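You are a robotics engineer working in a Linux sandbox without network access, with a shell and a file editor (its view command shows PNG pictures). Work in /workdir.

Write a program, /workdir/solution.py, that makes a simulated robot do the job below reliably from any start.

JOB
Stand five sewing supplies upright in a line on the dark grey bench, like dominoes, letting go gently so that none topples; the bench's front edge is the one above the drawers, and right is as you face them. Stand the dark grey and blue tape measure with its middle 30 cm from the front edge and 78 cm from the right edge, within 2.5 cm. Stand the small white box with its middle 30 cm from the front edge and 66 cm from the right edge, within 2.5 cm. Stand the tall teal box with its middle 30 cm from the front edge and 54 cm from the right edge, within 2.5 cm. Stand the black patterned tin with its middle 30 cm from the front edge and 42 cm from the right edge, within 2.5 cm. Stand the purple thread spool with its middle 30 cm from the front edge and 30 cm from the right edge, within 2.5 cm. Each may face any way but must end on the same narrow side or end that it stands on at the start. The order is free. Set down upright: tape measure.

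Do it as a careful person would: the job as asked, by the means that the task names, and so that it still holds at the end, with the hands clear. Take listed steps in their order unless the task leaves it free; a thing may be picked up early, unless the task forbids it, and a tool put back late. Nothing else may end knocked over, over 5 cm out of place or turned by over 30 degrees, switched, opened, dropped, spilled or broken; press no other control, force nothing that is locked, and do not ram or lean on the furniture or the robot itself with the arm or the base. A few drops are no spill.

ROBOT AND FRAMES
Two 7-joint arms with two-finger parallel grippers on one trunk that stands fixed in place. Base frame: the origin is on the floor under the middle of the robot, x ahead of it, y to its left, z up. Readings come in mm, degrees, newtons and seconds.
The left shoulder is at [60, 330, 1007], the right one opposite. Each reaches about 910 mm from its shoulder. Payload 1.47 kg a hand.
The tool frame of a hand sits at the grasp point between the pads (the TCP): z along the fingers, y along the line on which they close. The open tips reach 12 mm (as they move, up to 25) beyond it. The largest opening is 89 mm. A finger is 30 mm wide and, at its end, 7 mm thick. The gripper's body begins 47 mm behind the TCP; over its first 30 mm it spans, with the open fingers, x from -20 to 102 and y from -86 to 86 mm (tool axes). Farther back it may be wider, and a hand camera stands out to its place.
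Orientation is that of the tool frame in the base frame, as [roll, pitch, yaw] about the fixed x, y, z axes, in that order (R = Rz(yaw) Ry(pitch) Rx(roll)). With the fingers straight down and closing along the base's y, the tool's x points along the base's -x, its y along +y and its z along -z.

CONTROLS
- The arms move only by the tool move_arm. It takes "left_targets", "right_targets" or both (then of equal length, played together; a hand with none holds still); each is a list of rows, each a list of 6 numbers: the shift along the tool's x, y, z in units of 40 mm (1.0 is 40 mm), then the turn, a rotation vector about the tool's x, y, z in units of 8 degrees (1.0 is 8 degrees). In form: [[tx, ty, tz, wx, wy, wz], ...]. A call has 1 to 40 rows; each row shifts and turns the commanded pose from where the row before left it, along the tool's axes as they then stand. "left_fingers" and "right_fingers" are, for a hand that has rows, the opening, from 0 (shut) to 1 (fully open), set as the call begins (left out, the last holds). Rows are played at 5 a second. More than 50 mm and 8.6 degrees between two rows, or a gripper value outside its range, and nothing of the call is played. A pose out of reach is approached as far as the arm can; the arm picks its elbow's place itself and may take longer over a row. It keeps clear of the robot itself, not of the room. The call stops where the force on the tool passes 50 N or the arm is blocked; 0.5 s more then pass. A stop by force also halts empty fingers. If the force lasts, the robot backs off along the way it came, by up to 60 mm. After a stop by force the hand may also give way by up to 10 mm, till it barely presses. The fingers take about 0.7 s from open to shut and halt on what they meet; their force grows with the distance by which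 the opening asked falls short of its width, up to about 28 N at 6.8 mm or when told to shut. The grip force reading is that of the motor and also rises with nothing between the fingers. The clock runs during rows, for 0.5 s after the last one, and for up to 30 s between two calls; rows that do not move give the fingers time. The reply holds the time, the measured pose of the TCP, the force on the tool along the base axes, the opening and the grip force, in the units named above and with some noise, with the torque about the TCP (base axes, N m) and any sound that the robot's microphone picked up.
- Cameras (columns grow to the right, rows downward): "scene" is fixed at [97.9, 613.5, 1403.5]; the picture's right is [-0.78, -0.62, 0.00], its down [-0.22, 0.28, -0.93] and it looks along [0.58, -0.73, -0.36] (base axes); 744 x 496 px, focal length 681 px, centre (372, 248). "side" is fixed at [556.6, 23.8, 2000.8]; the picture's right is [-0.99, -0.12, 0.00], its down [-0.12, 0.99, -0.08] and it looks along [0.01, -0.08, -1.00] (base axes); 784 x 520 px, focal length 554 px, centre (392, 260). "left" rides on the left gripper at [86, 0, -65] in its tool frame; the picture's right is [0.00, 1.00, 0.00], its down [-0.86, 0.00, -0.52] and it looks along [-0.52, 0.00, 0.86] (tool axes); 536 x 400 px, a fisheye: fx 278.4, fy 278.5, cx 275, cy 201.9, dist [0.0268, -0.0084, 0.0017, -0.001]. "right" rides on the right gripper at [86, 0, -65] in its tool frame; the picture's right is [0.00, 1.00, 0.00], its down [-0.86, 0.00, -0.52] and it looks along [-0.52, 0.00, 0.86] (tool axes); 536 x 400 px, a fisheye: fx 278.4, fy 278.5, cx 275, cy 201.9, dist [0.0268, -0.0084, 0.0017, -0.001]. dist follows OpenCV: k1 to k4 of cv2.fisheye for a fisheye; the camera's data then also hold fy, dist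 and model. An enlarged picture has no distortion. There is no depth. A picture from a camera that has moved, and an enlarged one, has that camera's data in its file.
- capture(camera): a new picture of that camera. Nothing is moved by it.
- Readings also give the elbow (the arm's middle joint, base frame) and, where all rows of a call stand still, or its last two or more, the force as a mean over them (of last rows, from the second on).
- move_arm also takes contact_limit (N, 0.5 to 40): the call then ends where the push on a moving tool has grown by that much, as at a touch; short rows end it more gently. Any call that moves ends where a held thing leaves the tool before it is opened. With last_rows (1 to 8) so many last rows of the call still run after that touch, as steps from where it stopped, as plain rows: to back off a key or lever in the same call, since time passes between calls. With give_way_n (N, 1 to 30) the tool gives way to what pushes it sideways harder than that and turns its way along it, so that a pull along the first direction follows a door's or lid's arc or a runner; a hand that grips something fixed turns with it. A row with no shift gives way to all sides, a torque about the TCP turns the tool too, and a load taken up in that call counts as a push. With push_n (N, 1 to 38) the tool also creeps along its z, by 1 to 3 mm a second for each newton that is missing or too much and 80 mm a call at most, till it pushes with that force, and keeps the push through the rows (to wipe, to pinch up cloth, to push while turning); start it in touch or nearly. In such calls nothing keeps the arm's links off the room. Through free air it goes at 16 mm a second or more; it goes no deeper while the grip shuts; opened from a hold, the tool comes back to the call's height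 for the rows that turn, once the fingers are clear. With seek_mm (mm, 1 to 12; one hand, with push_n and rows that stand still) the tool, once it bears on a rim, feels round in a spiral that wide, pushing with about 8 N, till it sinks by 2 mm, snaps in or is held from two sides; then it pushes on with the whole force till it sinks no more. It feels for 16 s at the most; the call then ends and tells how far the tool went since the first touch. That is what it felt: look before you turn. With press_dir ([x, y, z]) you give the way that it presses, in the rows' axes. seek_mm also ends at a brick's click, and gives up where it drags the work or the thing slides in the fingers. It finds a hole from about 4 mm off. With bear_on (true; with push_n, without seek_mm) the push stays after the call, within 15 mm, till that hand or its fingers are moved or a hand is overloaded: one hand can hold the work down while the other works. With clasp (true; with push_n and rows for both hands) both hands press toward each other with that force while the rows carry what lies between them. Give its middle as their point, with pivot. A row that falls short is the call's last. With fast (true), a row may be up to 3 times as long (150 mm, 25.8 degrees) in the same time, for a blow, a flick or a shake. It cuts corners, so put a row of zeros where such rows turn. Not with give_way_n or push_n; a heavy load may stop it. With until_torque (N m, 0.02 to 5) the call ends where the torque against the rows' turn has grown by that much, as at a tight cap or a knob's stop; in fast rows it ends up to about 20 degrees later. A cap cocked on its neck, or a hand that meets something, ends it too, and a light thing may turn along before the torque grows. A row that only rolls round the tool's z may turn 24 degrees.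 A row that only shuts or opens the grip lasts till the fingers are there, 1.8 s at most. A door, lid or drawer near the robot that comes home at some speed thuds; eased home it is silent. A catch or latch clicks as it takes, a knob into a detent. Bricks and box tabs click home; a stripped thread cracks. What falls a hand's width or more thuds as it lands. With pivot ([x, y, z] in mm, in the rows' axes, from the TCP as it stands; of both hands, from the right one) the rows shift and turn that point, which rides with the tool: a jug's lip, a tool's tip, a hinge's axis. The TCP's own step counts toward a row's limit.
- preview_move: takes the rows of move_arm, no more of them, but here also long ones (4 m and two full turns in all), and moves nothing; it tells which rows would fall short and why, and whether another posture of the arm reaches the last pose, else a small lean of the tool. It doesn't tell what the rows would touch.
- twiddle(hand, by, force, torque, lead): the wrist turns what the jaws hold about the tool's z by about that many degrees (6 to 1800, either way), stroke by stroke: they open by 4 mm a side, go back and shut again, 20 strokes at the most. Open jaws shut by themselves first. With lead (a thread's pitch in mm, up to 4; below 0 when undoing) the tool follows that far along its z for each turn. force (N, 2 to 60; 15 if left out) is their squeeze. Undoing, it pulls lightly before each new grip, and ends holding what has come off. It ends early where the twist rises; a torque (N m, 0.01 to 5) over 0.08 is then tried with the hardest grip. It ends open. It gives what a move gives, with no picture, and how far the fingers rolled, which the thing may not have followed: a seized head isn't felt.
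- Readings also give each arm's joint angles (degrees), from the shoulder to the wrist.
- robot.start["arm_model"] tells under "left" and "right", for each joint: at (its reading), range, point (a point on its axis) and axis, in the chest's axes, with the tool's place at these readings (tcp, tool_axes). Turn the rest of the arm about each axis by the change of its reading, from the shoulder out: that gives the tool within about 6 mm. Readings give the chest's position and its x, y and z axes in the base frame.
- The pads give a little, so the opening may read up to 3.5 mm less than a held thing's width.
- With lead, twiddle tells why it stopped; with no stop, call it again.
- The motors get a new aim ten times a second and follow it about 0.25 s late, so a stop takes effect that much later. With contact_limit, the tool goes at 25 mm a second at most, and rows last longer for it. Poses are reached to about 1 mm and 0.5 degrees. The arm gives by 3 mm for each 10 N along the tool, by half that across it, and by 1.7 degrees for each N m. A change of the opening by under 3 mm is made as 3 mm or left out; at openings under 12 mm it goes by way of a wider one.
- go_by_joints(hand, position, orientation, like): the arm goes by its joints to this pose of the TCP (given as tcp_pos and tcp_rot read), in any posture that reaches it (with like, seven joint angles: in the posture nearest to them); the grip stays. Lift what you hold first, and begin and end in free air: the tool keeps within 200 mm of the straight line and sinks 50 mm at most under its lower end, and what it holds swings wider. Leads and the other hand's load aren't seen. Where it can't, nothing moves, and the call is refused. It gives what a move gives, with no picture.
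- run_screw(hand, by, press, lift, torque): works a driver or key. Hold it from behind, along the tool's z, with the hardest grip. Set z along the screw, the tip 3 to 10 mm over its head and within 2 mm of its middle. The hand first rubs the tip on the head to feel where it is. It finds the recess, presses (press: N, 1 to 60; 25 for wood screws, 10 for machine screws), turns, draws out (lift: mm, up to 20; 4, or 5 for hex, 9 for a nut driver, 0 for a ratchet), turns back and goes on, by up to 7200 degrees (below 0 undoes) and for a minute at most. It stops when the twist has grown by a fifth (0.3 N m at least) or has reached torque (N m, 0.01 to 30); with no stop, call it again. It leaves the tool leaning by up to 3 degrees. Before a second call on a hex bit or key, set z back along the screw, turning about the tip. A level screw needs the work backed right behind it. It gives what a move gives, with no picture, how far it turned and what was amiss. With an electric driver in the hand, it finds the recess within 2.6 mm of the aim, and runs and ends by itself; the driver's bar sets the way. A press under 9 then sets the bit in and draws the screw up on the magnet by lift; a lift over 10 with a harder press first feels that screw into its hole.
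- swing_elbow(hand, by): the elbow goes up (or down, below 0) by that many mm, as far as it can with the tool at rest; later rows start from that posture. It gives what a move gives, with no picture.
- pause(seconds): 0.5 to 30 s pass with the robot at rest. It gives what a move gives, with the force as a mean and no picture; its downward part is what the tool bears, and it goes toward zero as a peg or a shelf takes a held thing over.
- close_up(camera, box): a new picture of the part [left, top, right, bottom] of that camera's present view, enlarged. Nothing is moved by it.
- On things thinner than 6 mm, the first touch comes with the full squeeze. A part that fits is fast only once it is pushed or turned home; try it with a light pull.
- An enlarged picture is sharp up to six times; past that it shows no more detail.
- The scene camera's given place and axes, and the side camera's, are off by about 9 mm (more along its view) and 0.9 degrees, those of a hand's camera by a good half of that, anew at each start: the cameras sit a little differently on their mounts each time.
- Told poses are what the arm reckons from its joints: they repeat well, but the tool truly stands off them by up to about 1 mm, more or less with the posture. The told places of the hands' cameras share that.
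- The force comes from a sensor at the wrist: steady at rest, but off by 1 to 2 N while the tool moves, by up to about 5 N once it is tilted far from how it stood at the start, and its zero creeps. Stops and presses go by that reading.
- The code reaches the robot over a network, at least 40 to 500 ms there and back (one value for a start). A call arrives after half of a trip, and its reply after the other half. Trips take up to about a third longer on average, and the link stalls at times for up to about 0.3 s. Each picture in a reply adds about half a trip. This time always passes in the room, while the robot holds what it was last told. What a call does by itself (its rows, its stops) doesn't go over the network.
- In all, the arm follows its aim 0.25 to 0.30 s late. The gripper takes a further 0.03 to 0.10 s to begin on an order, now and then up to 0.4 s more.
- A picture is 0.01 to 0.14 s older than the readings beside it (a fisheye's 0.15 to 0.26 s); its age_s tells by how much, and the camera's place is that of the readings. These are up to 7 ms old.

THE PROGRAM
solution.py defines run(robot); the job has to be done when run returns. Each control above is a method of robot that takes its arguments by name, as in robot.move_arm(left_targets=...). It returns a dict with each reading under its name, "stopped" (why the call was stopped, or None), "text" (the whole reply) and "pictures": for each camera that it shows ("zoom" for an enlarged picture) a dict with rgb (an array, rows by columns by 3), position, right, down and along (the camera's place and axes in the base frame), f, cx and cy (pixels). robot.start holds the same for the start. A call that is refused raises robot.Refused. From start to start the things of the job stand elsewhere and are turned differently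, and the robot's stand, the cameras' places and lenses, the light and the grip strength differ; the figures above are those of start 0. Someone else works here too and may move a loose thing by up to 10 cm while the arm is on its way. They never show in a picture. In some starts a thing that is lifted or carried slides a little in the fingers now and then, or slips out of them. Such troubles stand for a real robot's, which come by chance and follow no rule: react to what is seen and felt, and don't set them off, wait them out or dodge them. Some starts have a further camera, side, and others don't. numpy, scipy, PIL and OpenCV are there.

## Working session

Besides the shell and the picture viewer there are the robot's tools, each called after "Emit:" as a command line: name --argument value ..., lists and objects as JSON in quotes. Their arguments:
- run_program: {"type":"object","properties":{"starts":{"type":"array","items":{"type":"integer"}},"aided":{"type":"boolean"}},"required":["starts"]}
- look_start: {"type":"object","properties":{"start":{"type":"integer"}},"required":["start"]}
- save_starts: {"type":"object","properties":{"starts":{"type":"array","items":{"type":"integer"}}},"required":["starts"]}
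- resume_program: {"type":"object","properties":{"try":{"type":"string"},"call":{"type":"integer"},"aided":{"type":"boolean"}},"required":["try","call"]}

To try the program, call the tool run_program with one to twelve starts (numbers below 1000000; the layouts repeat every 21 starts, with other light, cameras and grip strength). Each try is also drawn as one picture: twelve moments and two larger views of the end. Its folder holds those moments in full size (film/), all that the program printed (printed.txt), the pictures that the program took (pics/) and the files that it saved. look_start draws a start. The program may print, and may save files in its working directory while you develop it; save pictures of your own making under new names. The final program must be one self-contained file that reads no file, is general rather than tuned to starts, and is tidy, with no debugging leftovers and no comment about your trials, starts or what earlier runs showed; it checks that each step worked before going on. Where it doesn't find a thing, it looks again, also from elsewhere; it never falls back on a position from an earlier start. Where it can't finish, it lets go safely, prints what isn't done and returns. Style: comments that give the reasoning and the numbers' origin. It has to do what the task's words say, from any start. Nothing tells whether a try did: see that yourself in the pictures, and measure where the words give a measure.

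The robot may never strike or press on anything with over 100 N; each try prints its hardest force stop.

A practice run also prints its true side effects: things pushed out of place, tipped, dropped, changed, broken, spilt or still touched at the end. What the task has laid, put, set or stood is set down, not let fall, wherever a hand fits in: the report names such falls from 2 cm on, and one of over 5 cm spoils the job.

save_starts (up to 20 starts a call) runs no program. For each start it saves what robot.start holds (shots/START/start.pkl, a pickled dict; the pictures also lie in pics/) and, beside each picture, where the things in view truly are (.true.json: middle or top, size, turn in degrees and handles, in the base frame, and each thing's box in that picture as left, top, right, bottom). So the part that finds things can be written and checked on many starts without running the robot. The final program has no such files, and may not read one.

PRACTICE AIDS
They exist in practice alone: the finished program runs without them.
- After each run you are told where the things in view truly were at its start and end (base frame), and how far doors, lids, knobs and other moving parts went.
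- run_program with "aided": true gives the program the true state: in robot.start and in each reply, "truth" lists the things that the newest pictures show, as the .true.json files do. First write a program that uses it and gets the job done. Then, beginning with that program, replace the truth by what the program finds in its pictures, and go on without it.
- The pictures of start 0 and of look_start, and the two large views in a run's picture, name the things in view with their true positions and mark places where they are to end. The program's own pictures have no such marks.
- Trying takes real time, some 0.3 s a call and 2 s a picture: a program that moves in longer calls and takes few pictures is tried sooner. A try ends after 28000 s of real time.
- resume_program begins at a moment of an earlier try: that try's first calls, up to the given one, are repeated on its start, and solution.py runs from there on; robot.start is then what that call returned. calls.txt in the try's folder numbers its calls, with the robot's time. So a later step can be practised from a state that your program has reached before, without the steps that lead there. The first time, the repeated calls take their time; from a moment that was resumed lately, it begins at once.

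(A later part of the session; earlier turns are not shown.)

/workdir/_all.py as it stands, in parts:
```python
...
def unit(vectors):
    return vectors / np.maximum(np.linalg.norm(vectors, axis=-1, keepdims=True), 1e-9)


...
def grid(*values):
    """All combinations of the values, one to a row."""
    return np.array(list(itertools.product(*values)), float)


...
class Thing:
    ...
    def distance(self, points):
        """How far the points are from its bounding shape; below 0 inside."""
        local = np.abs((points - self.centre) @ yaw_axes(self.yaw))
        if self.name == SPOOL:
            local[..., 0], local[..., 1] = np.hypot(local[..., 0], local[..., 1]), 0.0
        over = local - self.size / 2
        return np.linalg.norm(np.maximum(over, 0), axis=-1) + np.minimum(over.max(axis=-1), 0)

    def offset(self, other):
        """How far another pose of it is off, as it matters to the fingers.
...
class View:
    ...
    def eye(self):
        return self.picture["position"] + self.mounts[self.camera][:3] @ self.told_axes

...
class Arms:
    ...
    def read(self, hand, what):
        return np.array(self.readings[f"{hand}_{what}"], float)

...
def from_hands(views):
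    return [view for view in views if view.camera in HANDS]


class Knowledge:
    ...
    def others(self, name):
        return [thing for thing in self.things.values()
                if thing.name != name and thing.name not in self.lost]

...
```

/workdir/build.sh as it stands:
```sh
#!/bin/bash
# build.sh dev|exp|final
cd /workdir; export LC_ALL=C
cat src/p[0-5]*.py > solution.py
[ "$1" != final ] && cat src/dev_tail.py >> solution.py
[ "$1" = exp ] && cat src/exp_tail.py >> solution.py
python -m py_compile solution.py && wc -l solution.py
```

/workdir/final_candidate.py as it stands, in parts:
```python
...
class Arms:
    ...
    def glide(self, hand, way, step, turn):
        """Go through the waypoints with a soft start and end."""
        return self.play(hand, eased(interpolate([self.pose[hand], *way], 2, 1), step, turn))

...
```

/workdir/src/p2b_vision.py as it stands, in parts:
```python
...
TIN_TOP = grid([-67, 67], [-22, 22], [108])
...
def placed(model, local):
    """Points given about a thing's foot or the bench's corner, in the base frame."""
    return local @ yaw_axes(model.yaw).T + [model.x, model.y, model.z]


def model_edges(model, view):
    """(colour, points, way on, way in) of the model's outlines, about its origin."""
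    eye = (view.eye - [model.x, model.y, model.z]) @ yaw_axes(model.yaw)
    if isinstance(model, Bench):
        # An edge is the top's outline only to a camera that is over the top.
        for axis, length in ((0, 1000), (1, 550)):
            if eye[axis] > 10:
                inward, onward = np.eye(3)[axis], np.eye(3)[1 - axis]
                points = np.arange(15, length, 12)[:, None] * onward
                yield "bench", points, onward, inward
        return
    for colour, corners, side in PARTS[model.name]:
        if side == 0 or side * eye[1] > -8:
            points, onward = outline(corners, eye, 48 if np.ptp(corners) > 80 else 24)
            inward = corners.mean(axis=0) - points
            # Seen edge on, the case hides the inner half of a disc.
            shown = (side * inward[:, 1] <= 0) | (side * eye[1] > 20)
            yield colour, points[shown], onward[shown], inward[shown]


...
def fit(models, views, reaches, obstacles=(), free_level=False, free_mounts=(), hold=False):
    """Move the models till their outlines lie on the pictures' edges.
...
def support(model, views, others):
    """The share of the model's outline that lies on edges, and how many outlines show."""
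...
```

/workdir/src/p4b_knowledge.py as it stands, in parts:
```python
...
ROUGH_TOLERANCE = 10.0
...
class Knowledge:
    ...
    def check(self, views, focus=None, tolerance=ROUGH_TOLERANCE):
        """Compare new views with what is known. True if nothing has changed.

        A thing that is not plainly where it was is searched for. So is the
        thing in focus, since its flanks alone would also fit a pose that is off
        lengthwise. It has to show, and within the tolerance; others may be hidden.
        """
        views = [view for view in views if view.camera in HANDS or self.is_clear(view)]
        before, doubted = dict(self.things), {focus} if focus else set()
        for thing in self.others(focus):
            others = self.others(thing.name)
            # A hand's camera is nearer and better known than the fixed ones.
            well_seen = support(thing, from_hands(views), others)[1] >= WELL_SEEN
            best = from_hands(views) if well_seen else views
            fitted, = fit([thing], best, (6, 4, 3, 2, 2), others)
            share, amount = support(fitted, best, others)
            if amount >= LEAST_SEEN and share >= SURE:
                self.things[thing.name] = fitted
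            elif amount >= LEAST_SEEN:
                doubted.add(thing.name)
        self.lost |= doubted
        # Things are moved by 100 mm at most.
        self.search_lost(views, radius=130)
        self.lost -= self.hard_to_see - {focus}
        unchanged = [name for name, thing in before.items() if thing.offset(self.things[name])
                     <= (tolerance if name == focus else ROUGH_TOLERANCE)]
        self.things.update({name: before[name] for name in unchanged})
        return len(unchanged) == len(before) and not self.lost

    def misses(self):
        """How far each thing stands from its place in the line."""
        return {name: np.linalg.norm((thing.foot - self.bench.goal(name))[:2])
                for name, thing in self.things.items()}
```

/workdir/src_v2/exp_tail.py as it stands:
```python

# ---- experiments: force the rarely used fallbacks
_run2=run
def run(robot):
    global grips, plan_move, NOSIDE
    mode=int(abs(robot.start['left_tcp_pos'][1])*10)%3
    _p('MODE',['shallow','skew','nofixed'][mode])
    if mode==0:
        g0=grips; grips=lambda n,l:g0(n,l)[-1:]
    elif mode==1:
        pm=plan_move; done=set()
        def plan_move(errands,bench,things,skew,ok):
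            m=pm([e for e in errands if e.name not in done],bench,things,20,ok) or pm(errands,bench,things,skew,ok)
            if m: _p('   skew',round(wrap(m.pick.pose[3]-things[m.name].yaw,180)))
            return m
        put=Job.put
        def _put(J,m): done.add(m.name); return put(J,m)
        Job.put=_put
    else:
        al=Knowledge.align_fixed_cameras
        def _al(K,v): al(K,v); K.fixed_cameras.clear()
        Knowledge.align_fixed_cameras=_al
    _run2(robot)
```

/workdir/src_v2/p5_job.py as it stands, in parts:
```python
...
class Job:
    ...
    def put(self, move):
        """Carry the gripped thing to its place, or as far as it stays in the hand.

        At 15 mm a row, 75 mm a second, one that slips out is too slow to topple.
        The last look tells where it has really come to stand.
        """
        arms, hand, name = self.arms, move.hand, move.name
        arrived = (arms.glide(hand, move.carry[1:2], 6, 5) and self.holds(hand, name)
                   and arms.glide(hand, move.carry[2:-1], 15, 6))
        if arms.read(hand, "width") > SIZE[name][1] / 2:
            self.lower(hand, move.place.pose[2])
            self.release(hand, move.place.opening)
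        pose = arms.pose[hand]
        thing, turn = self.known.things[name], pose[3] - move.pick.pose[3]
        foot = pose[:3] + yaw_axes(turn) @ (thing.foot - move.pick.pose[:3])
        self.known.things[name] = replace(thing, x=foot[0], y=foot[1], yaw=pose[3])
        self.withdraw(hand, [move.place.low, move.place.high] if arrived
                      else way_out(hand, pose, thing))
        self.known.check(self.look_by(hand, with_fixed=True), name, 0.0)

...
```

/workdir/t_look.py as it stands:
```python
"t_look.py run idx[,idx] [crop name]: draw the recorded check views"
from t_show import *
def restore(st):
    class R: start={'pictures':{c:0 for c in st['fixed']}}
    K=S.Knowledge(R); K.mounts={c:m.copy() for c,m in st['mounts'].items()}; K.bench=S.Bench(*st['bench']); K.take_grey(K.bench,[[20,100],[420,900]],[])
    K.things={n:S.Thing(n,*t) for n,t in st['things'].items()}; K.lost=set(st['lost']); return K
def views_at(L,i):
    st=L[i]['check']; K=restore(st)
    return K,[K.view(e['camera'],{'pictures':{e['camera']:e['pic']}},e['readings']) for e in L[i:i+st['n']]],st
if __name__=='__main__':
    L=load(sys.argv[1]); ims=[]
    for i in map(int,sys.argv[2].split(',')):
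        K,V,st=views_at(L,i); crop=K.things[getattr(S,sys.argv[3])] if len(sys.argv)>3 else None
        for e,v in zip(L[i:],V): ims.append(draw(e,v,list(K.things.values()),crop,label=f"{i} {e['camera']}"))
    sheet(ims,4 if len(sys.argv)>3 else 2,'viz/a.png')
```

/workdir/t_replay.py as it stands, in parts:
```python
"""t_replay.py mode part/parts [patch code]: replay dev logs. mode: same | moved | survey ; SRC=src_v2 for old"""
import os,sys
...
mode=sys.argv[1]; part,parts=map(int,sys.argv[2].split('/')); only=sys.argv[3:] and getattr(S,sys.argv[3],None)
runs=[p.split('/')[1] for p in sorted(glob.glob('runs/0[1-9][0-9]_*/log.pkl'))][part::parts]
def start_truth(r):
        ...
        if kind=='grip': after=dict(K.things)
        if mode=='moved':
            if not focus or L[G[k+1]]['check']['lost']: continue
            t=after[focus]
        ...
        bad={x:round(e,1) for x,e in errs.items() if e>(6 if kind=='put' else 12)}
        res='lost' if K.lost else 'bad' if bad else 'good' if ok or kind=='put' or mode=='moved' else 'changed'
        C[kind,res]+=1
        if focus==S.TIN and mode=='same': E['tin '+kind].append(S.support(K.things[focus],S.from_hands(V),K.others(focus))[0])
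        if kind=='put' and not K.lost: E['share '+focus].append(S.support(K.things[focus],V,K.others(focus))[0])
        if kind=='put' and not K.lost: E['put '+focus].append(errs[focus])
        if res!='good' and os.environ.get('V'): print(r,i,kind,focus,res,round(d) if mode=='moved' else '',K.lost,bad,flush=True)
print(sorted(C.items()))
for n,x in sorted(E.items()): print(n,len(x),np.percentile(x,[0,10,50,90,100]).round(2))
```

View /workdir/viz/a.png

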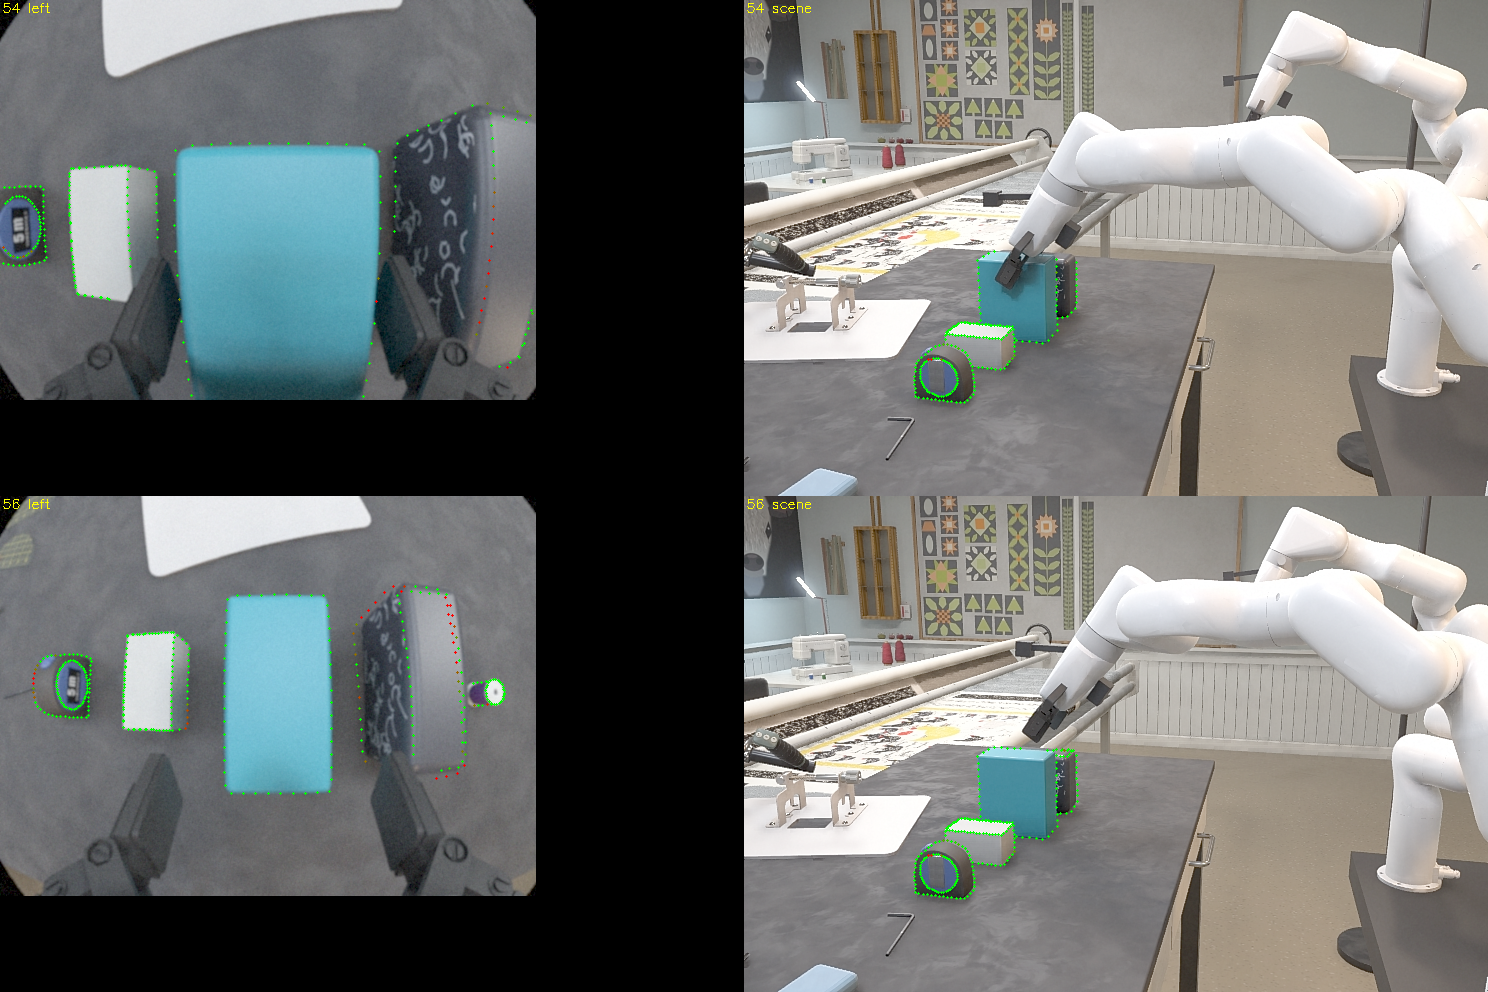

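```bash
cd /workdir && rm -rf src_v2 && cp -r src src_v2 && python - <<'E'
p='src/p2b_vision.py'; s=open(p).read()
old='''            shown = (side * inward[:, 1] <= 0) | (side * eye[1] > 20)
'''
new=old+'''            if corners is TIN_TOP:
                # On a side that faces the eye, the shine runs on round the edge.
                outward = unit(np.sum(inward * onward, axis=1, keepdims=True) * onward - inward)
                shown = np.sum(unit(eye - points) * outward, axis=1) < 0.25
'''
assert old in s; s=s.replace(old,new); open(p,'w').write(s)
s=open('t_replay.py').read()
s=s.replace("        if focus==S.TIN and mode=='same':","""        if focus!=S.TIN and mode=='same' and S.TIN not in K.lost:
            hv=S.from_hands(V); f,=S.fit([after[S.TIN]],hv,(6,4,3,2,2),K.others(S.TIN)); sh,am=S.support(f,hv,K.others(S.TIN))
            if am>=S.WELL_SEEN: E['tin aside share'].append(sh); E['tin aside drift'].append(after[S.TIN].offset(f))
        if focus==S.TIN and mode=='same':""")
s=s.replace("[0,10,50,90,100]","[0,2,10,50,90,98,100]").replace("'runs/0[1-9][0-9]_*/log.pkl'","os.environ.get('RUNS','runs/0[1-9][0-9]_*')+'/log.pkl'")
open('t_replay.py','w').write(s)
E
export RUNS='runs/01[567]_*'; (V=1 SRC=src_v2 timeout 1500 python t_replay.py same 0/1 > o1.txt 2>&1 &); time V=1 timeout 1500 python t_replay.py same 0/1 > o2.txt 2>&1; sleep 20; grep -vE "^(put|share) [^b]" o1.txt; echo;  grep -vE "^(put|share) [^b]" o2.txt
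```

```text
015_start198 13 high black tin changed  set() {}
015_start198 15 high black tin changed  set() {}
015_start219 32 put white box bad  set() {'black tin': np.float64(7.2)}
015_start226 27 high black tin changed  set() {}
015_start282 13 high black tin changed  set() {}
015_start282 36 low white box changed  set() {}
015_start352 34 high black tin changed  set() {}
016_start154 37 low thread spool changed  set() {}
016_start157 21 put thread spool bad  set() {'black tin': np.float64(6.7)}
016_start157 24 high black tin changed  set() {}
016_start157 68 put tape measure bad  set() {'tape measure': np.float64(7.4)}
016_start157 78 high black tin changed  set() {}
016_start157 85 high black tin changed  set() {}
016_start159 37 low thread spool lost  {'thread spool'} {}
016_start159 38 all None changed  set() {}
016_start162 27 low white box changed  set() {}
017_start164 22 low white box changed  set() {}
017_start164 54 grip teal box changed  set() {}
017_start164 63 all None changed  set() {}
017_start166 27 low white box changed  set() {}
017_start168 22 low white box changed  set() {}
017_start175 29 low thread spool changed  set() {}
[(('all', 'changed'), 2), (('all', 'good'), 40), (('grip', 'changed'), 1), (('grip', 'good'), 186), (('high', 'changed'), 8), (('high', 'good'), 195), (('low', 'changed'), 7), (('low', 'good'), 191), (('low', 'lost'), 1), (('put', 'bad'), 3), (('put', 'good'), 183)]
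put black tin 36 [0.   0.   0.   1.26 2.8  4.39 4.53]
share black tin 36 [0.79 0.8  0.84 0.89 0.95 0.97 0.97]
time 817 [0.06 0.07 0.13 0.39 0.73 0.95 1.05]
tin aside drift 265 [ 0.31  0.57  0.9   2.01  3.69  5.62 12.92]
tin aside share 265 [0.64 0.73 0.82 0.92 1.   1.   1.  ]
tin grip 36 [0.62 0.64 0.69 0.75 0.83 0.85 0.88]
tin high 44 [0.78 0.79 0.82 0.91 0.97 0.98 0.99]
tin low 40 [0.71 0.73 0.76 0.89 0.93 0.95 0.95]
tin put 36 [0.81 0.82 0.86 0.93 0.97 0.98 0.98]

015_start198 13 high black tin changed  set() {}
015_start198 15 high black tin changed  set() {}
015_start226 27 high black tin changed  set() {}
015_start282 36 low white box changed  set() {}
015_start352 34 high black tin changed  set() {}
016_start154 37 low thread spool changed  set() {}
016_start157 24 high black tin changed  set() {}
016_start157 27 high black tin changed  set() {}
016_start157 68 put tape measure bad  set() {'tape measure': np.float64(7.4)}
016_start157 78 high black tin changed  set() {}
016_start157 85 high black tin changed  set() {}
016_start159 37 low thread spool lost  {'thread spool'} {}
016_start159 38 all None changed  set() {}
016_start162 27 low white box changed  set() {}
017_start164 22 low white box changed  set() {}
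017_start164 63 all None changed  set() {}
017_start166 27 low white box changed  set() {}
017_start168 22 low white box changed  set() {}
017_start175 29 low thread spool changed  set() {}
017_start175 47 grip teal box lost  {'black tin'} {}
[(('all', 'changed'), 2), (('all', 'good'), 40), (('grip', 'good'), 186), (('grip', 'lost'), 1), (('high', 'changed'), 8), (('high', 'good'), 195), (('low', 'changed'), 7), (('low', 'good'), 191), (('low', 'lost'), 1), (('put', 'bad'), 1), (('put', 'good'), 185)]
put black tin 36 [0.   0.02 0.12 1.15 2.93 4.87 5.2 ]
share black tin 36 [0.76 0.78 0.83 0.89 0.95 0.97 0.97]
time 817 [0.05 0.07 0.13 0.38 0.73 0.95 1.18]
tin aside drift 247 [0.35 0.54 0.82 1.82 3.34 4.35 9.81]
tin aside share 247 [0.47 0.75 0.83 0.92 1.   1.   1.  ]
tin grip 36 [0.62 0.64 0.69 0.75 0.83 0.85 0.88]
tin high 44 [0.8  0.8  0.82 0.91 0.97 0.98 0.99]
tin low 40 [0.71 0.73 0.76 0.89 0.93 0.95 0.95]
tin put 36 [0.8  0.81 0.86 0.94 0.97 0.98 0.99]
real	6m49.336s
user	6m43.283s
sys	0m1.191s
```

```bash
cd /workdir && cp src_v2/p2b_vision.py src/p2b_vision.py && python - <<'E'
p='src/p4b_knowledge.py'; s=open(p).read()
old=s[s.index('        unchanged = [name for name'):s.index('    def misses(self):')]
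new='''        unchanged = [name for name, thing in before.items() if (
            thing.offset(self.things[name]) <= tolerance if name == focus
            else not self.has_moved(thing, views))]
        self.things.update({name: before[name] for name in unchanged})
        return len(unchanged) == len(before) and not self.lost

    def has_moved(self, before, views):
        """Whether the thing's newest pose is far from the one before, and plainly fits better.

        A fit to a view that shows only a part may drift, and gain 0.1 by that.
        """
        now, others = self.things[before.name], self.others(before.name)
        return (before.offset(now) > ROUGH_TOLERANCE
                and support(now, views, others)[0] > support(before, views, others)[0] + 0.15)

'''
s=s.replace(old,new); open(p,'w').write(s)
s=open('t_replay.py').read()
s=s.replace("        if mode=='moved':\n","""        if mode=='other':
            if kind not in('high','all') or L[G[min(k+1,len(G)-1)]]['check']['lost']: continue
            n=rng.choice([x for x in K.things if x!=focus]); t=after[n]
            for _ in range(100):
                d=rng.uniform(12,35); an=rng.uniform(0,6.28); w=S.replace(t,x=t.x+d*np.cos(an),y=t.y+d*np.sin(an),yaw=t.yaw+rng.normal(0,3))
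                P=S.placed(w,S.grid(np.linspace(-.5,.5,7),[-.5,0,.5],[.2])*w.size)
                if all(o.distance(P).min()>3 for o in K.others(n)) and t.offset(w)>11: break
            K.things[n]=w
        if mode=='moved':\n""").replace("or mode=='moved' else 'changed'","or mode!='same' else 'changed'").replace("round(d) if mode=='moved'","round(d) if mode!='same'")
open('t_replay.py','w').write(s)
E
export RUNS='runs/01[567]_*'; (V=1 SRC=src_v2 timeout 1500 python t_replay.py other 0/1 > o1.txt 2>&1; V=1 RUNS='runs/017_*' python t_replay.py same 0/1 > o3.txt 2>&1 ) & time V=1 timeout 1500 python t_replay.py other 0/1 > o2.txt 2>&1; wait; cat o1.txt; echo; cat o2.txt; echo; grep -vE "^(put|share) [^b]" o3.txt
```

```text
015_start156 14 high black tin bad 12 set() {'tape measure': np.float64(12.1)}
015_start198 13 high black tin bad 31 set() {'white box': np.float64(30.9)}
015_start198 15 high black tin bad 30 set() {'tape measure': np.float64(30.1)}
015_start198 29 high white box lost 24 {'teal box'} {}
015_start198 43 high thread spool bad 15 set() {'teal box': np.float64(15.4)}
015_start219 13 high black tin lost 19 {'teal box'} {}
015_start219 41 high thread spool bad 32 set() {'tape measure': np.float64(28.8)}
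016_start151 48 all None lost 32 {'white box'} {}
016_start152 27 high black tin lost 31 {'teal box'} {}
017_start166 24 high white box bad 15 set() {'tape measure': np.float64(15.4)}
017_start168 51 all None bad 14 set() {'white box': np.float64(13.9)}
017_start172 27 high white box bad 16 set() {'thread spool': np.float64(15.7)}
017_start172 34 high black tin lost 21 {'thread spool'} {}
017_start175 37 high black tin bad 26 set() {'tape measure': np.float64(26.3)}
017_start175 44 high teal box lost 16 {'black tin'} {}
[(('all', 'bad'), 1), (('all', 'good'), 40), (('all', 'lost'), 1), (('high', 'bad'), 8), (('high', 'good'), 190), (('high', 'lost'), 5)]
time 245 [0.09 0.15 0.35 0.69 1.13 1.34 1.66]

015_start156 14 high black tin bad 12 set() {'tape measure': np.float64(12.1)}
015_start198 13 high black tin bad 31 set() {'white box': np.float64(30.9)}
015_start198 15 high black tin bad 30 set() {'tape measure': np.float64(30.1)}
015_start198 29 high white box lost 24 {'teal box'} {}
015_start198 43 high thread spool bad 15 set() {'teal box': np.float64(15.4)}
015_start219 13 high black tin lost 19 {'teal box'} {}
015_start219 41 high thread spool bad 32 set() {'tape measure': np.float64(28.8)}
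016_start151 48 all None lost 32 {'white box'} {}
016_start152 27 high black tin lost 31 {'teal box'} {}
017_start166 24 high white box bad 15 set() {'tape measure': np.float64(15.4)}
017_start168 51 all None bad 14 set() {'white box': np.float64(13.9)}
017_start172 27 high white box bad 16 set() {'thread spool': np.float64(15.7)}
017_start172 34 high black tin lost 21 {'thread spool'} {}
017_start175 37 high black tin bad 26 set() {'tape measure': np.float64(26.3)}
017_start175 44 high teal box lost 16 {'black tin'} {}
[(('all', 'bad'), 1), (('all', 'good'), 40), (('all', 'lost'), 1), (('high', 'bad'), 8), (('high', 'good'), 190), (('high', 'lost'), 5)]
time 245 [0.09 0.15 0.35 0.69 1.15 1.36 1.75]

017_start164 22 low white box changed  set() {}
017_start166 27 low white box changed  set() {}
017_start168 22 low white box changed  set() {}
017_start175 29 low thread spool changed  set() {}
[(('all', 'good'), 13), (('grip', 'good'), 65), (('high', 'good'), 69), (('low', 'changed'), 4), (('low', 'good'), 65), (('put', 'good'), 64)]
put black tin 12 [0. 0. 0. 0. 0. 0. 0.]
share black tin 12 [0.79 0.8  0.84 0.89 0.94 0.96 0.97]
time 280 [0.05 0.05 0.11 0.3  0.55 0.75 0.77]
tin aside drift 99 [ 0.51  0.61  0.84  1.7   3.5   5.41 11.53]
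tin aside share 99 [0.64 0.7  0.8  0.91 0.99 1.   1.  ]
tin grip 12 [0.69 0.69 0.72 0.77 0.83 0.83 0.83]
tin high 12 [0.81 0.83 0.89 0.94 0.98 0.99 0.99]
tin low 12 [0.78 0.8  0.87 0.91 0.95 0.95 0.95]
tin put 12 [0.82 0.83 0.86 0.92 0.96 0.97 0.98]
real	3m54.001s
user	3m51.191s
sys	0m0.801s
```

```bash
cd /workdir && python - <<'E'
p='src/p5_job.py'; s=open(p).read()
a='At 15 mm a row, 75 mm a second, one'; b='arms.glide(hand, move.carry[2:-1], 15, 6)'
assert a in s and b in s
s=s.replace(a,'At 10 mm a row, 50 mm a second, one').replace(b,'arms.glide(hand, move.carry[2:-1], 10, 5)')
open(p,'w').write(s)
E
./build.sh final; awk 'length>100{print FILENAME": "FNR}' solution.py; python -m pyflakes solution.py 2>&1 | head; diff final_candidate.py solution.py; grep -n -iE "start [0-9]|trial|debug|TODO|open\(|pickle" solution.py
```

```text
1576 solution.py
python3.13: No module named pyflakes
409a410,412
> # The tin is as grey as the bench, and from above its round edges all but melt
> # into it. Its top shines, though, up to a rim 8 mm inside of its outline.
> TIN_TOP = grid([-67, 67], [-22, 22], [108])
419c422
<     TIN: [("dark", rounded_box(TIN, 9.0), 0)],
---
>     TIN: [("dark", rounded_box(TIN, 12.0), 0), ("dark", TIN_TOP, 0)],
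1286,1287c1289,1291
<         A thing that is not plainly where it was is searched for. The thing in
<         focus has to show, and within the tolerance; others may be hidden.
---
>         A thing that is not plainly where it was is searched for. So is the
>         thing in focus, since its flanks alone would also fit a pose that is off
>         lengthwise. It has to show, and within the tolerance; others may be hidden.
1290,1291c1294,1295
<         before, doubted = dict(self.things), set()
<         for thing in self.others(None):
---
>         before, doubted = dict(self.things), {focus} if focus else set()
>         for thing in self.others(focus):
1300c1304
<             elif amount >= LEAST_SEEN or thing.name == focus:
---
>             elif amount >= LEAST_SEEN:
1306,1307c1310,1312
<         unchanged = [name for name, thing in before.items() if thing.offset(self.things[name])
<                      <= (tolerance if name == focus else ROUGH_TOLERANCE)]
---
>         unchanged = [name for name, thing in before.items() if (
>             thing.offset(self.things[name]) <= tolerance if name == focus
>             else not self.has_moved(thing, views))]
1310a1316,1324
>     def has_moved(self, before, views):
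>         """Whether the thing's newest pose is far from the one before, and plainly fits better.
> 
>         A fit to a view that shows only a part may drift, and gain 0.1 by that.
>         """
>         now, others = self.things[before.name], self.others(before.name)
>         return (before.offset(now) > ROUGH_TOLERANCE
>                 and support(now, views, others)[0] > support(before, views, others)[0] + 0.15)
> 
1514c1528
<         At 15 mm a row, 75 mm a second, one that slips out is too slow to topple.
---
>         At 10 mm a row, 50 mm a second, one that slips out is too slow to topple.
1519c1533
<                    and arms.glide(hand, move.carry[2:-1], 15, 6))
---
>                    and arms.glide(hand, move.carry[2:-1], 10, 5))
```

Emit:
run_program --starts '[400,401,402,403,404,405,406,407,408,409,410,411]'

```text
start 400: the program ran to its end; ended at 293 s after 172 calls; force stops 0; side effects: none; picture: runs/018_start400/film.png
truly, at the start (base frame, mm): tape measure middle [710.0, 280.0, 978.0], turned 0.0 degrees; bench top top [1010.0, 140.0, 945.0], turned -90.0 degrees; chalk box middle [727.0, 154.0, 970.0], turned 0.0 degrees; pin box middle [690.0, 46.0, 1012.0], turned -90.0 degrees; button tin middle [670.0, -120.0, 1000.0], turned -90.0 degrees; thread spool middle [828.0, -397.0, 966.0], turned -94.0 degrees
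truly, at the end (base frame, mm): tape measure middle [836.0, 280.0, 978.0], turned 0.0 degrees; bench top top [1010.0, 140.0, 945.0], turned -90.0 degrees; chalk box middle [835.0, 160.0, 970.0], turned 90.0 degrees; pin box middle [836.0, 40.0, 1012.0], turned -90.0 degrees; button tin middle [835.0, -81.0, 1000.0], turned -180.0 degrees; thread spool middle [837.0, -200.0, 966.0], turned -87.0 degrees
truly, parts that move: right bench drawer slides from 0 (shut) to 340 (open) mm: 0 at the start, 0 to 0 on the way, 0 at the end; left bench drawer slides from 0 (shut) to 340 (open) mm: 0 at the start, 0 to 0 on the way, 0 at the end; knurled clamp knob turns from 0 (shut) to 1584 (open) degrees: 0 at the start, 0 to 0 on the way, 0 at the end; clamp bracket slides from -2 (shut) to 0 (open) mm: 0 at the start, 0 to 0 on the way, 0 at the end
All five stand in line; off by (mm): teal box 1, white box 1, thread spool 2, tape measure 0, black tin 2

start 401: the program ran to its end; ended at 259 s after 165 calls; force stops 0; side effects: none; picture: runs/018_start401/film.png
truly, at the start (base frame, mm): tape measure middle [710.0, 230.0, 978.0], turned 0.0 degrees; bench top top [1010.0, 90.0, 945.0], turned -90.0 degrees; chalk box middle [689.0, 126.0, 970.0], turned 0.0 degrees; pin box middle [658.0, -18.0, 1012.0], turned -90.0 degrees; button tin middle [670.0, -170.0, 1000.0], turned -90.0 degrees; thread spool middle [796.0, -408.0, 966.0], turned -36.0 degrees
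truly, at the end (base frame, mm): tape measure middle [836.0, 228.0, 978.0], turned 0.0 degrees; bench top top [1010.0, 90.0, 945.0], turned -90.0 degrees; chalk box middle [834.0, 110.0, 970.0], turned 90.0 degrees; pin box middle [834.0, -11.0, 1012.0], turned -90.0 degrees; button tin middle [834.0, -131.0, 1000.0], turned -180.0 degrees; thread spool middle [836.0, -250.0, 966.0], turned -35.0 degrees
truly, parts that move: right bench drawer slides from 0 (shut) to 340 (open) mm: 0 at the start, 0 to 0 on the way, 0 at the end; left bench drawer slides from 0 (shut) to 340 (open) mm: 0 at the start, 0 to 0 on the way, 0 at the end; knurled clamp knob turns from 0 (shut) to 1584 (open) degrees: 0 at the start, 0 to 0 on the way, 0 at the end; clamp bracket slides from -2 (shut) to 0 (open) mm: 0 at the start, 0 to 0 on the way, 0 at the end
All five stand in line; off by (mm): teal box 2, white box 1, thread spool 2, tape measure 1, black tin 2

start 402: the program ran to its end; ended at 297 s after 168 calls; force stops 0; side effects: none; picture: runs/018_start402/film.png
truly, at the start (base frame, mm): tape measure middle [610.0, 280.0, 978.0], turned 0.0 degrees; bench top top [910.0, 140.0, 945.0], turned -90.0 degrees; chalk box middle [625.0, 132.0, 970.0], turned 0.0 degrees; pin box middle [583.0, 26.0, 1012.0], turned -90.0 degrees; button tin middle [570.0, -120.0, 1000.0], turned -90.0 degrees; thread spool middle [810.0, -234.0, 966.0], turned 151.0 degrees
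truly, at the end (base frame, mm): tape measure middle [736.0, 282.0, 978.0], turned 0.0 degrees; bench top top [910.0, 140.0, 945.0], turned -90.0 degrees; chalk box middle [736.0, 161.0, 970.0], turned 90.0 degrees; pin box middle [730.0, 42.0, 1012.0], turned -90.0 degrees; button tin middle [736.0, -79.0, 1000.0], turned -180.0 degrees; thread spool middle [735.0, -200.0, 966.0], turned 152.0 degrees; hex key middle [750.0, 400.0, 947.0], turned -80.0 degrees
truly, parts that move: right bench drawer slides from 0 (shut) to 340 (open) mm: 0 at the start, 0 to 0 on the way, 0 at the end; knurled clamp knob turns from 0 (shut) to 1584 (open) degrees: 0 at the start, 0 to 0 on the way, 0 at the end; clamp bracket slides from -2 (shut) to 0 (open) mm: 0 at the start, 0 to 0 on the way, 0 at the end; clamp washer slides from 0 (shut) to 6 (open) mm: 0 at the start, 0 to 0 on the way, 0 at the end
All five stand in line; off by (mm): teal box 6, white box 1, thread spool 1, tape measure 1, black tin 0

start 403: the program ran to its end; ended at 309 s after 168 calls; force stops 0; side effects: none; picture: runs/018_start403/film.png
truly, at the start (base frame, mm): tape measure middle [610.0, 330.0, 978.0], turned 0.0 degrees; bench top top [910.0, 190.0, 945.0], turned -90.0 degrees; chalk box middle [592.0, 206.0, 970.0], turned 0.0 degrees; pin box middle [533.0, 87.0, 1012.0], turned -90.0 degrees; button tin middle [570.0, -70.0, 1000.0], turned -90.0 degrees; thread spool middle [496.0, -8.0, 966.0], turned -91.0 degrees
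truly, at the end (base frame, mm): tape measure middle [737.0, 329.0, 978.0], turned -1.0 degrees; bench top top [910.0, 190.0, 945.0], turned -90.0 degrees; chalk box middle [736.0, 210.0, 970.0], turned 90.0 degrees; pin box middle [729.0, 90.0, 1012.0], turned -90.0 degrees; button tin middle [735.0, -28.0, 1000.0], turned -180.0 degrees; thread spool middle [736.0, -147.0, 966.0], turned -125.0 degrees; hex key middle [750.0, 450.0, 947.0], turned -80.0 degrees
truly, parts that move: right bench drawer slides from 0 (shut) to 340 (open) mm: 0 at the start, 0 to 0 on the way, 0 at the end; knurled clamp knob turns from 0 (shut) to 1584 (open) degrees: 0 at the start, 0 to 0 on the way, 0 at the end; left bench drawer slides from 0 (shut) to 340 (open) mm: 0 at the start, 0 to 0 on the way, 0 at the end; clamp bracket slides from -2 (shut) to 0 (open) mm: 0 at the start, 0 to 0 on the way, 0 at the end; clamp washer slides from 0 (shut) to 6 (open) mm: 0 at the start, 0 to 0 on the way, 0 at the end
All five stand in line; off by (mm): teal box 6, white box 1, thread spool 1, tape measure 2, black tin 1

start 404: the program ran to its end; ended at 288 s after 167 calls; force stops 0; side effects: none; picture: runs/018_start404/film.png
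truly, at the start (base frame, mm): tape measure middle [610.0, 330.0, 978.0], turned 0.0 degrees; bench top top [910.0, 190.0, 945.0], turned -90.0 degrees; chalk box middle [618.0, 159.0, 970.0], turned 0.0 degrees; pin box middle [567.0, 48.0, 1012.0], turned -90.0 degrees; button tin middle [570.0, -70.0, 1000.0], turned -90.0 degrees; thread spool middle [491.0, -146.0, 966.0], turned -41.0 degrees
truly, at the end (base frame, mm): tape measure middle [735.0, 333.0, 978.0], turned 0.0 degrees; bench top top [910.0, 190.0, 945.0], turned -90.0 degrees; chalk box middle [735.0, 213.0, 970.0], turned 90.0 degrees; pin box middle [735.0, 93.0, 1012.0], turned -90.0 degrees; button tin middle [735.0, -28.0, 1000.0], turned -180.0 degrees; thread spool middle [737.0, -148.0, 966.0], turned -79.0 degrees; hex key middle [750.0, 450.0, 947.0], turned -80.0 degrees
truly, parts that move: right bench drawer slides from 0 (shut) to 340 (open) mm: 0 at the start, 0 to 0 on the way, 0 at the end; knurled clamp knob turns from 0 (shut) to 1584 (open) degrees: 0 at the start, 0 to 0 on the way, 0 at the end; clamp bracket slides from -2 (shut) to 0 (open) mm: 0 at the start, 0 to 0 on the way, 0 at the end; clamp washer slides from 0 (shut) to 6 (open) mm: 0 at the start, 0 to 0 on the way, 0 at the end
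All five stand in line; off by (mm): teal box 1, white box 1, thread spool 2, tape measure 2, black tin 2

start 405: the program ran to its end; ended at 303 s after 178 calls; force stops 0; side effects: none; picture: runs/018_start405/film.png
truly, at the start (base frame, mm): tape measure middle [660.0, 280.0, 978.0], turned 0.0 degrees; bench top top [960.0, 140.0, 945.0], turned -90.0 degrees; chalk box middle [674.0, 150.0, 970.0], turned 0.0 degrees; pin box middle [634.0, 46.0, 1012.0], turned -90.0 degrees; button tin middle [620.0, -120.0, 1000.0], turned -90.0 degrees; thread spool middle [733.0, -353.0, 966.0], turned 47.0 degrees
truly, at the end (base frame, mm): tape measure middle [786.0, 280.0, 978.0], turned 0.0 degrees; bench top top [960.0, 140.0, 945.0], turned -90.0 degrees; chalk box middle [787.0, 160.0, 970.0], turned 80.0 degrees; pin box middle [783.0, 41.0, 1012.0], turned -90.0 degrees; button tin middle [782.0, -79.0, 1000.0], turned 180.0 degrees; thread spool middle [785.0, -200.0, 966.0], turned 47.0 degrees
truly, parts that move: right bench drawer slides from 0 (shut) to 340 (open) mm: 0 at the start, 0 to 0 on the way, 0 at the end; knurled clamp knob turns from 0 (shut) to 1584 (open) degrees: 0 at the start, 0 to 0 on the way, 0 at the end; clamp bracket slides from -2 (shut) to 0 (open) mm: 0 at the start, 0 to 0 on the way, 0 at the end; clamp washer slides from 0 (shut) to 6 (open) mm: 0 at the start, 0 to 0 on the way, 0 at the end
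All five stand in line; off by (mm): teal box 2, white box 2, thread spool 1, tape measure 1, black tin 4

start 406: the program ran to its end; ended at 268 s after 171 calls; force stops 0; side effects: none; picture: runs/018_start406/film.png
truly, at the start (base frame, mm): tape measure middle [610.0, 230.0, 978.0], turned 0.0 degrees; bench top top [910.0, 90.0, 945.0], turned -90.0 degrees; chalk box middle [594.0, 152.0, 970.0], turned 0.0 degrees; pin box middle [544.0, -9.0, 1012.0], turned -90.0 degrees; button tin middle [570.0, -170.0, 1000.0], turned -90.0 degrees; thread spool middle [575.0, -510.0, 966.0], turned -157.0 degrees; right bench drawer middle [625.0, -194.0, 847.0], slid to 0.0 (shut 0.0, open 340.0)
truly, at the end (base frame, mm): tape measure middle [738.0, 231.0, 978.0], turned 0.0 degrees; bench top top [910.0, 90.0, 945.0], turned -90.0 degrees; chalk box middle [736.0, 110.0, 970.0], turned 89.0 degrees; pin box middle [736.0, -9.0, 1012.0], turned -90.0 degrees; button tin middle [736.0, -129.0, 1000.0], turned -180.0 degrees; thread spool middle [735.0, -249.0, 966.0], turned -163.0 degrees; hex key middle [750.0, 350.0, 947.0], turned -80.0 degrees
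truly, parts that move: right bench drawer slides from 0 (shut) to 340 (open) mm: 0 at the start, 0 to 0 on the way, 0 at the end; knurled clamp knob turns from 0 (shut) to 1584 (open) degrees: 0 at the start, 0 to 0 on the way, 0 at the end; clamp bracket slides from -2 (shut) to 0 (open) mm: 0 at the start, 0 to 0 on the way, 0 at the end; left bench drawer slides from 0 (shut) to 340 (open) mm: 0 at the start, 0 to 0 on the way, 0 at the end; clamp washer slides from 0 (shut) to 6 (open) mm: 0 at the start, 0 to 0 on the way, 0 at the end
All five stand in line; off by (mm): teal box 0, white box 1, thread spool 1, tape measure 1, black tin 1

start 407: the program ran to its end; ended at 304 s after 177 calls; force stops 0; side effects: none; picture: runs/018_start407/film.png
truly, at the start (base frame, mm): tape measure middle [610.0, 280.0, 978.0], turned 0.0 degrees; bench top top [910.0, 140.0, 945.0], turned -90.0 degrees; chalk box middle [593.0, 161.0, 970.0], turned 0.0 degrees; pin box middle [575.0, 72.0, 1012.0], turned -90.0 degrees; button tin middle [570.0, -120.0, 1000.0], turned -90.0 degrees; thread spool middle [518.0, -328.0, 966.0], turned -21.0 degrees; right bench drawer middle [625.0, -144.0, 847.0], slid to 0.0 (shut 0.0, open 340.0)
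truly, at the end (base frame, mm): tape measure middle [737.0, 280.0, 978.0], turned 0.0 degrees; bench top top [910.0, 140.0, 945.0], turned -90.0 degrees; chalk box middle [737.0, 159.0, 970.0], turned 90.0 degrees; pin box middle [735.0, 38.0, 1012.0], turned -90.0 degrees; button tin middle [737.0, -80.0, 1000.0], turned 180.0 degrees; thread spool middle [735.0, -200.0, 966.0], turned -27.0 degrees; hex key middle [750.0, 400.0, 947.0], turned -80.0 degrees
truly, parts that move: right bench drawer slides from 0 (shut) to 340 (open) mm: 0 at the start, 0 to 0 on the way, 0 at the end; knurled clamp knob turns from 0 (shut) to 1584 (open) degrees: 0 at the start, 0 to 0 on the way, 0 at the end; clamp bracket slides from -2 (shut) to 0 (open) mm: 0 at the start, 0 to 0 on the way, 0 at the end; clamp washer slides from 0 (shut) to 6 (open) mm: 0 at the start, 0 to 0 on the way, 0 at the end
All five stand in line; off by (mm): teal box 1, white box 1, thread spool 1, tape measure 0, black tin 2

start 408: the program ran to its end; ended at 300 s after 165 calls; force stops 0; side effects: none; picture: runs/018_start408/film.png
truly, at the start (base frame, mm): tape measure middle [700.0, -233.0, 978.0], turned -45.0 degrees; bench top top [813.0, -544.0, 945.0], turned -135.0 degrees; chalk box middle [622.0, -297.0, 970.0], turned -45.0 degrees; pin box middle [518.0, -350.0, 1012.0], turned -135.0 degrees; button tin middle [389.0, -488.0, 1000.0], turned -135.0 degrees; thread spool middle [262.0, -507.0, 966.0], turned -1.0 degrees; right bench drawer middle [411.0, -543.0, 847.0], slid to 0.0 (shut 0.0, open 340.0)
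truly, at the end (base frame, mm): tape measure middle [788.0, -322.0, 978.0], turned -45.0 degrees; bench top top [813.0, -544.0, 945.0], turned -135.0 degrees; chalk box middle [704.0, -406.0, 970.0], turned -145.0 degrees; pin box middle [619.0, -491.0, 1012.0], turned -135.0 degrees; button tin middle [535.0, -577.0, 1000.0], turned 135.0 degrees; thread spool middle [450.0, -662.0, 966.0], turned -99.0 degrees
truly, parts that move: right bench drawer slides from 0 (shut) to 340 (open) mm: 0 at the start, 0 to 0 on the way, 0 at the end; knurled clamp knob turns from 0 (shut) to 1584 (open) degrees: 0 at the start, 0 to 0 on the way, 0 at the end; clamp bracket slides from -2 (shut) to 0 (open) mm: 0 at the start, 0 to 0 on the way, 0 at the end; left bench drawer slides from 0 (shut) to 340 (open) mm: 0 at the start, 0 to 0 on the way, 0 at the end; clamp washer slides from 0 (shut) to 6 (open) mm: 0 at the start, 0 to 0 on the way, 0 at the end
All five stand in line; off by (mm): teal box 1, white box 0, thread spool 2, tape measure 1, black tin 1

start 409: the program ran to its end; ended at 272 s after 175 calls; force stops 0; side effects: none; picture: runs/018_start409/film.png
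truly, at the start (base frame, mm): tape measure middle [610.0, 280.0, 978.0], turned 0.0 degrees; bench top top [910.0, 140.0, 945.0], turned -90.0 degrees; chalk box middle [599.0, 190.0, 970.0], turned 0.0 degrees; pin box middle [553.0, 88.0, 1012.0], turned -90.0 degrees; button tin middle [570.0, -120.0, 1000.0], turned -90.0 degrees; thread spool middle [657.0, -442.0, 966.0], turned -55.0 degrees
truly, at the end (base frame, mm): tape measure middle [737.0, 282.0, 978.0], turned 0.0 degrees; bench top top [910.0, 140.0, 945.0], turned -90.0 degrees; chalk box middle [737.0, 161.0, 970.0], turned 80.0 degrees; pin box middle [736.0, 42.0, 1012.0], turned -90.0 degrees; button tin middle [737.0, -79.0, 1000.0], turned 179.0 degrees; thread spool middle [735.0, -199.0, 966.0], turned -44.0 degrees; hex key middle [750.0, 400.0, 947.0], turned -80.0 degrees
truly, parts that move: right bench drawer slides from 0 (shut) to 340 (open) mm: 0 at the start, 0 to 0 on the way, 0 at the end; knurled clamp knob turns from 0 (shut) to 1584 (open) degrees: 0 at the start, 0 to 0 on the way, 0 at the end; clamp bracket slides from -2 (shut) to 0 (open) mm: 0 at the start, 0 to 0 on the way, 0 at the end; clamp washer slides from 0 (shut) to 6 (open) mm: 0 at the start, 0 to 0 on the way, 0 at the end
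All five stand in line; off by (mm): teal box 1, white box 1, thread spool 1, tape measure 1, black tin 1

start 410: the program ran to its end; ended at 325 s after 173 calls; force stops 0; side effects: none; picture: runs/018_start410/film.png
truly, at the start (base frame, mm): tape measure middle [660.0, 280.0, 978.0], turned 0.0 degrees; bench top top [960.0, 140.0, 945.0], turned -90.0 degrees; chalk box middle [638.0, 162.0, 970.0], turned 0.0 degrees; pin box middle [604.0, 52.0, 1012.0], turned -90.0 degrees; button tin middle [620.0, -120.0, 1000.0], turned -90.0 degrees; thread spool middle [542.0, -461.0, 966.0], turned 169.0 degrees
truly, at the end (base frame, mm): tape measure middle [787.0, 280.0, 978.0], turned 0.0 degrees; bench top top [960.0, 140.0, 945.0], turned -90.0 degrees; chalk box middle [786.0, 160.0, 970.0], turned 90.0 degrees; pin box middle [784.0, 40.0, 1012.0], turned -90.0 degrees; button tin middle [785.0, -79.0, 1000.0], turned -180.0 degrees; thread spool middle [787.0, -200.0, 966.0], turned 171.0 degrees
truly, parts that move: right bench drawer slides from 0 (shut) to 340 (open) mm: 0 at the start, 0 to 0 on the way, 0 at the end; knurled clamp knob turns from 0 (shut) to 1584 (open) degrees: 0 at the start, 0 to 0 on the way, 0 at the end; left bench drawer slides from 0 (shut) to 340 (open) mm: 0 at the start, 0 to 0 on the way, 0 at the end; clamp bracket slides from -2 (shut) to 0 (open) mm: 0 at the start, 0 to 0 on the way, 0 at the end; clamp washer slides from 0 (shut) to 6 (open) mm: 0 at the start, 0 to 0 on the way, 0 at the end
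All five stand in line; off by (mm): teal box 1, white box 1, thread spool 2, tape measure 1, black tin 1

start 411: the program ran to its end; ended at 258 s after 166 calls; force stops 0; side effects: none; picture: runs/018_start411/film.png
truly, at the start (base frame, mm): tape measure middle [610.0, 280.0, 978.0], turned 0.0 degrees; bench top top [910.0, 140.0, 945.0], turned -90.0 degrees; chalk box middle [589.0, 116.0, 970.0], turned 0.0 degrees; pin box middle [565.0, -1.0, 1012.0], turned -90.0 degrees; button tin middle [570.0, -120.0, 1000.0], turned -90.0 degrees; thread spool middle [816.0, -266.0, 966.0], turned 41.0 degrees
truly, at the end (base frame, mm): tape measure middle [738.0, 281.0, 978.0], turned 0.0 degrees; bench top top [910.0, 140.0, 945.0], turned -90.0 degrees; chalk box middle [736.0, 160.0, 970.0], turned 89.0 degrees; pin box middle [736.0, 42.0, 1012.0], turned -90.0 degrees; button tin middle [735.0, -79.0, 1000.0], turned -180.0 degrees; thread spool middle [736.0, -198.0, 966.0], turned 41.0 degrees; hex key middle [750.0, 400.0, 947.0], turned -80.0 degrees
truly, parts that move: right bench drawer slides from 0 (shut) to 340 (open) mm: 0 at the start, 0 to 0 on the way, 0 at the end; knurled clamp knob turns from 0 (shut) to 1584 (open) degrees: 0 at the start, 0 to 0 on the way, 0 at the end; clamp bracket slides from -2 (shut) to 0 (open) mm: 0 at the start, 0 to 0 on the way, 0 at the end; left bench drawer slides from 0 (shut) to 340 (open) mm: 0 at the start, 0 to 0 on the way, 0 at the end; clamp washer slides from 0 (shut) to 6 (open) mm: 0 at the start, 0 to 0 on the way, 0 at the end; single stitch key slides from 0 (shut) to 2 (open) mm: -0 at the start, -0 to -0 on the way, -0 at the end
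All five stand in line; off by (mm): teal box 1, white box 2, thread spool 1, tape measure 2, black tin 2
```

```bash
cd /workdir && cmp solution.py runs/018_start400/solution.py && echo same; sed -n 30,60p runs/018_start402/calls.txt | cut -c1-220
```

```text
same
30 55.2 s preview_move
31 59.5 s move_arm
32 60.6 s move_arm
33 60.8 s capture
34 64.2 s move_arm
35 64.4 s capture
36 64.9 s capture
37 78.9 s preview_move
38 82.1 s move_arm
39 83.1 s move_arm
40 83.4 s capture
41 83.8 s capture
42 84.2 s capture
43 89.8 s move_arm
44 90.9 s move_arm
45 91.1 s capture
46 95.5 s move_arm
47 96.5 s move_arm
48 96.7 s capture
49 97.1 s capture
50 97.5 s capture
51 100.0 s move_arm
52 101.4 s move_arm
53 106.5 s move_arm
54 110.3 s move_arm
55 111.9 s move_arm
56 115.5 s move_arm
57 116.5 s move_arm
58 116.7 s capture
59 117.1 s capture
60 117.5 s capture
```

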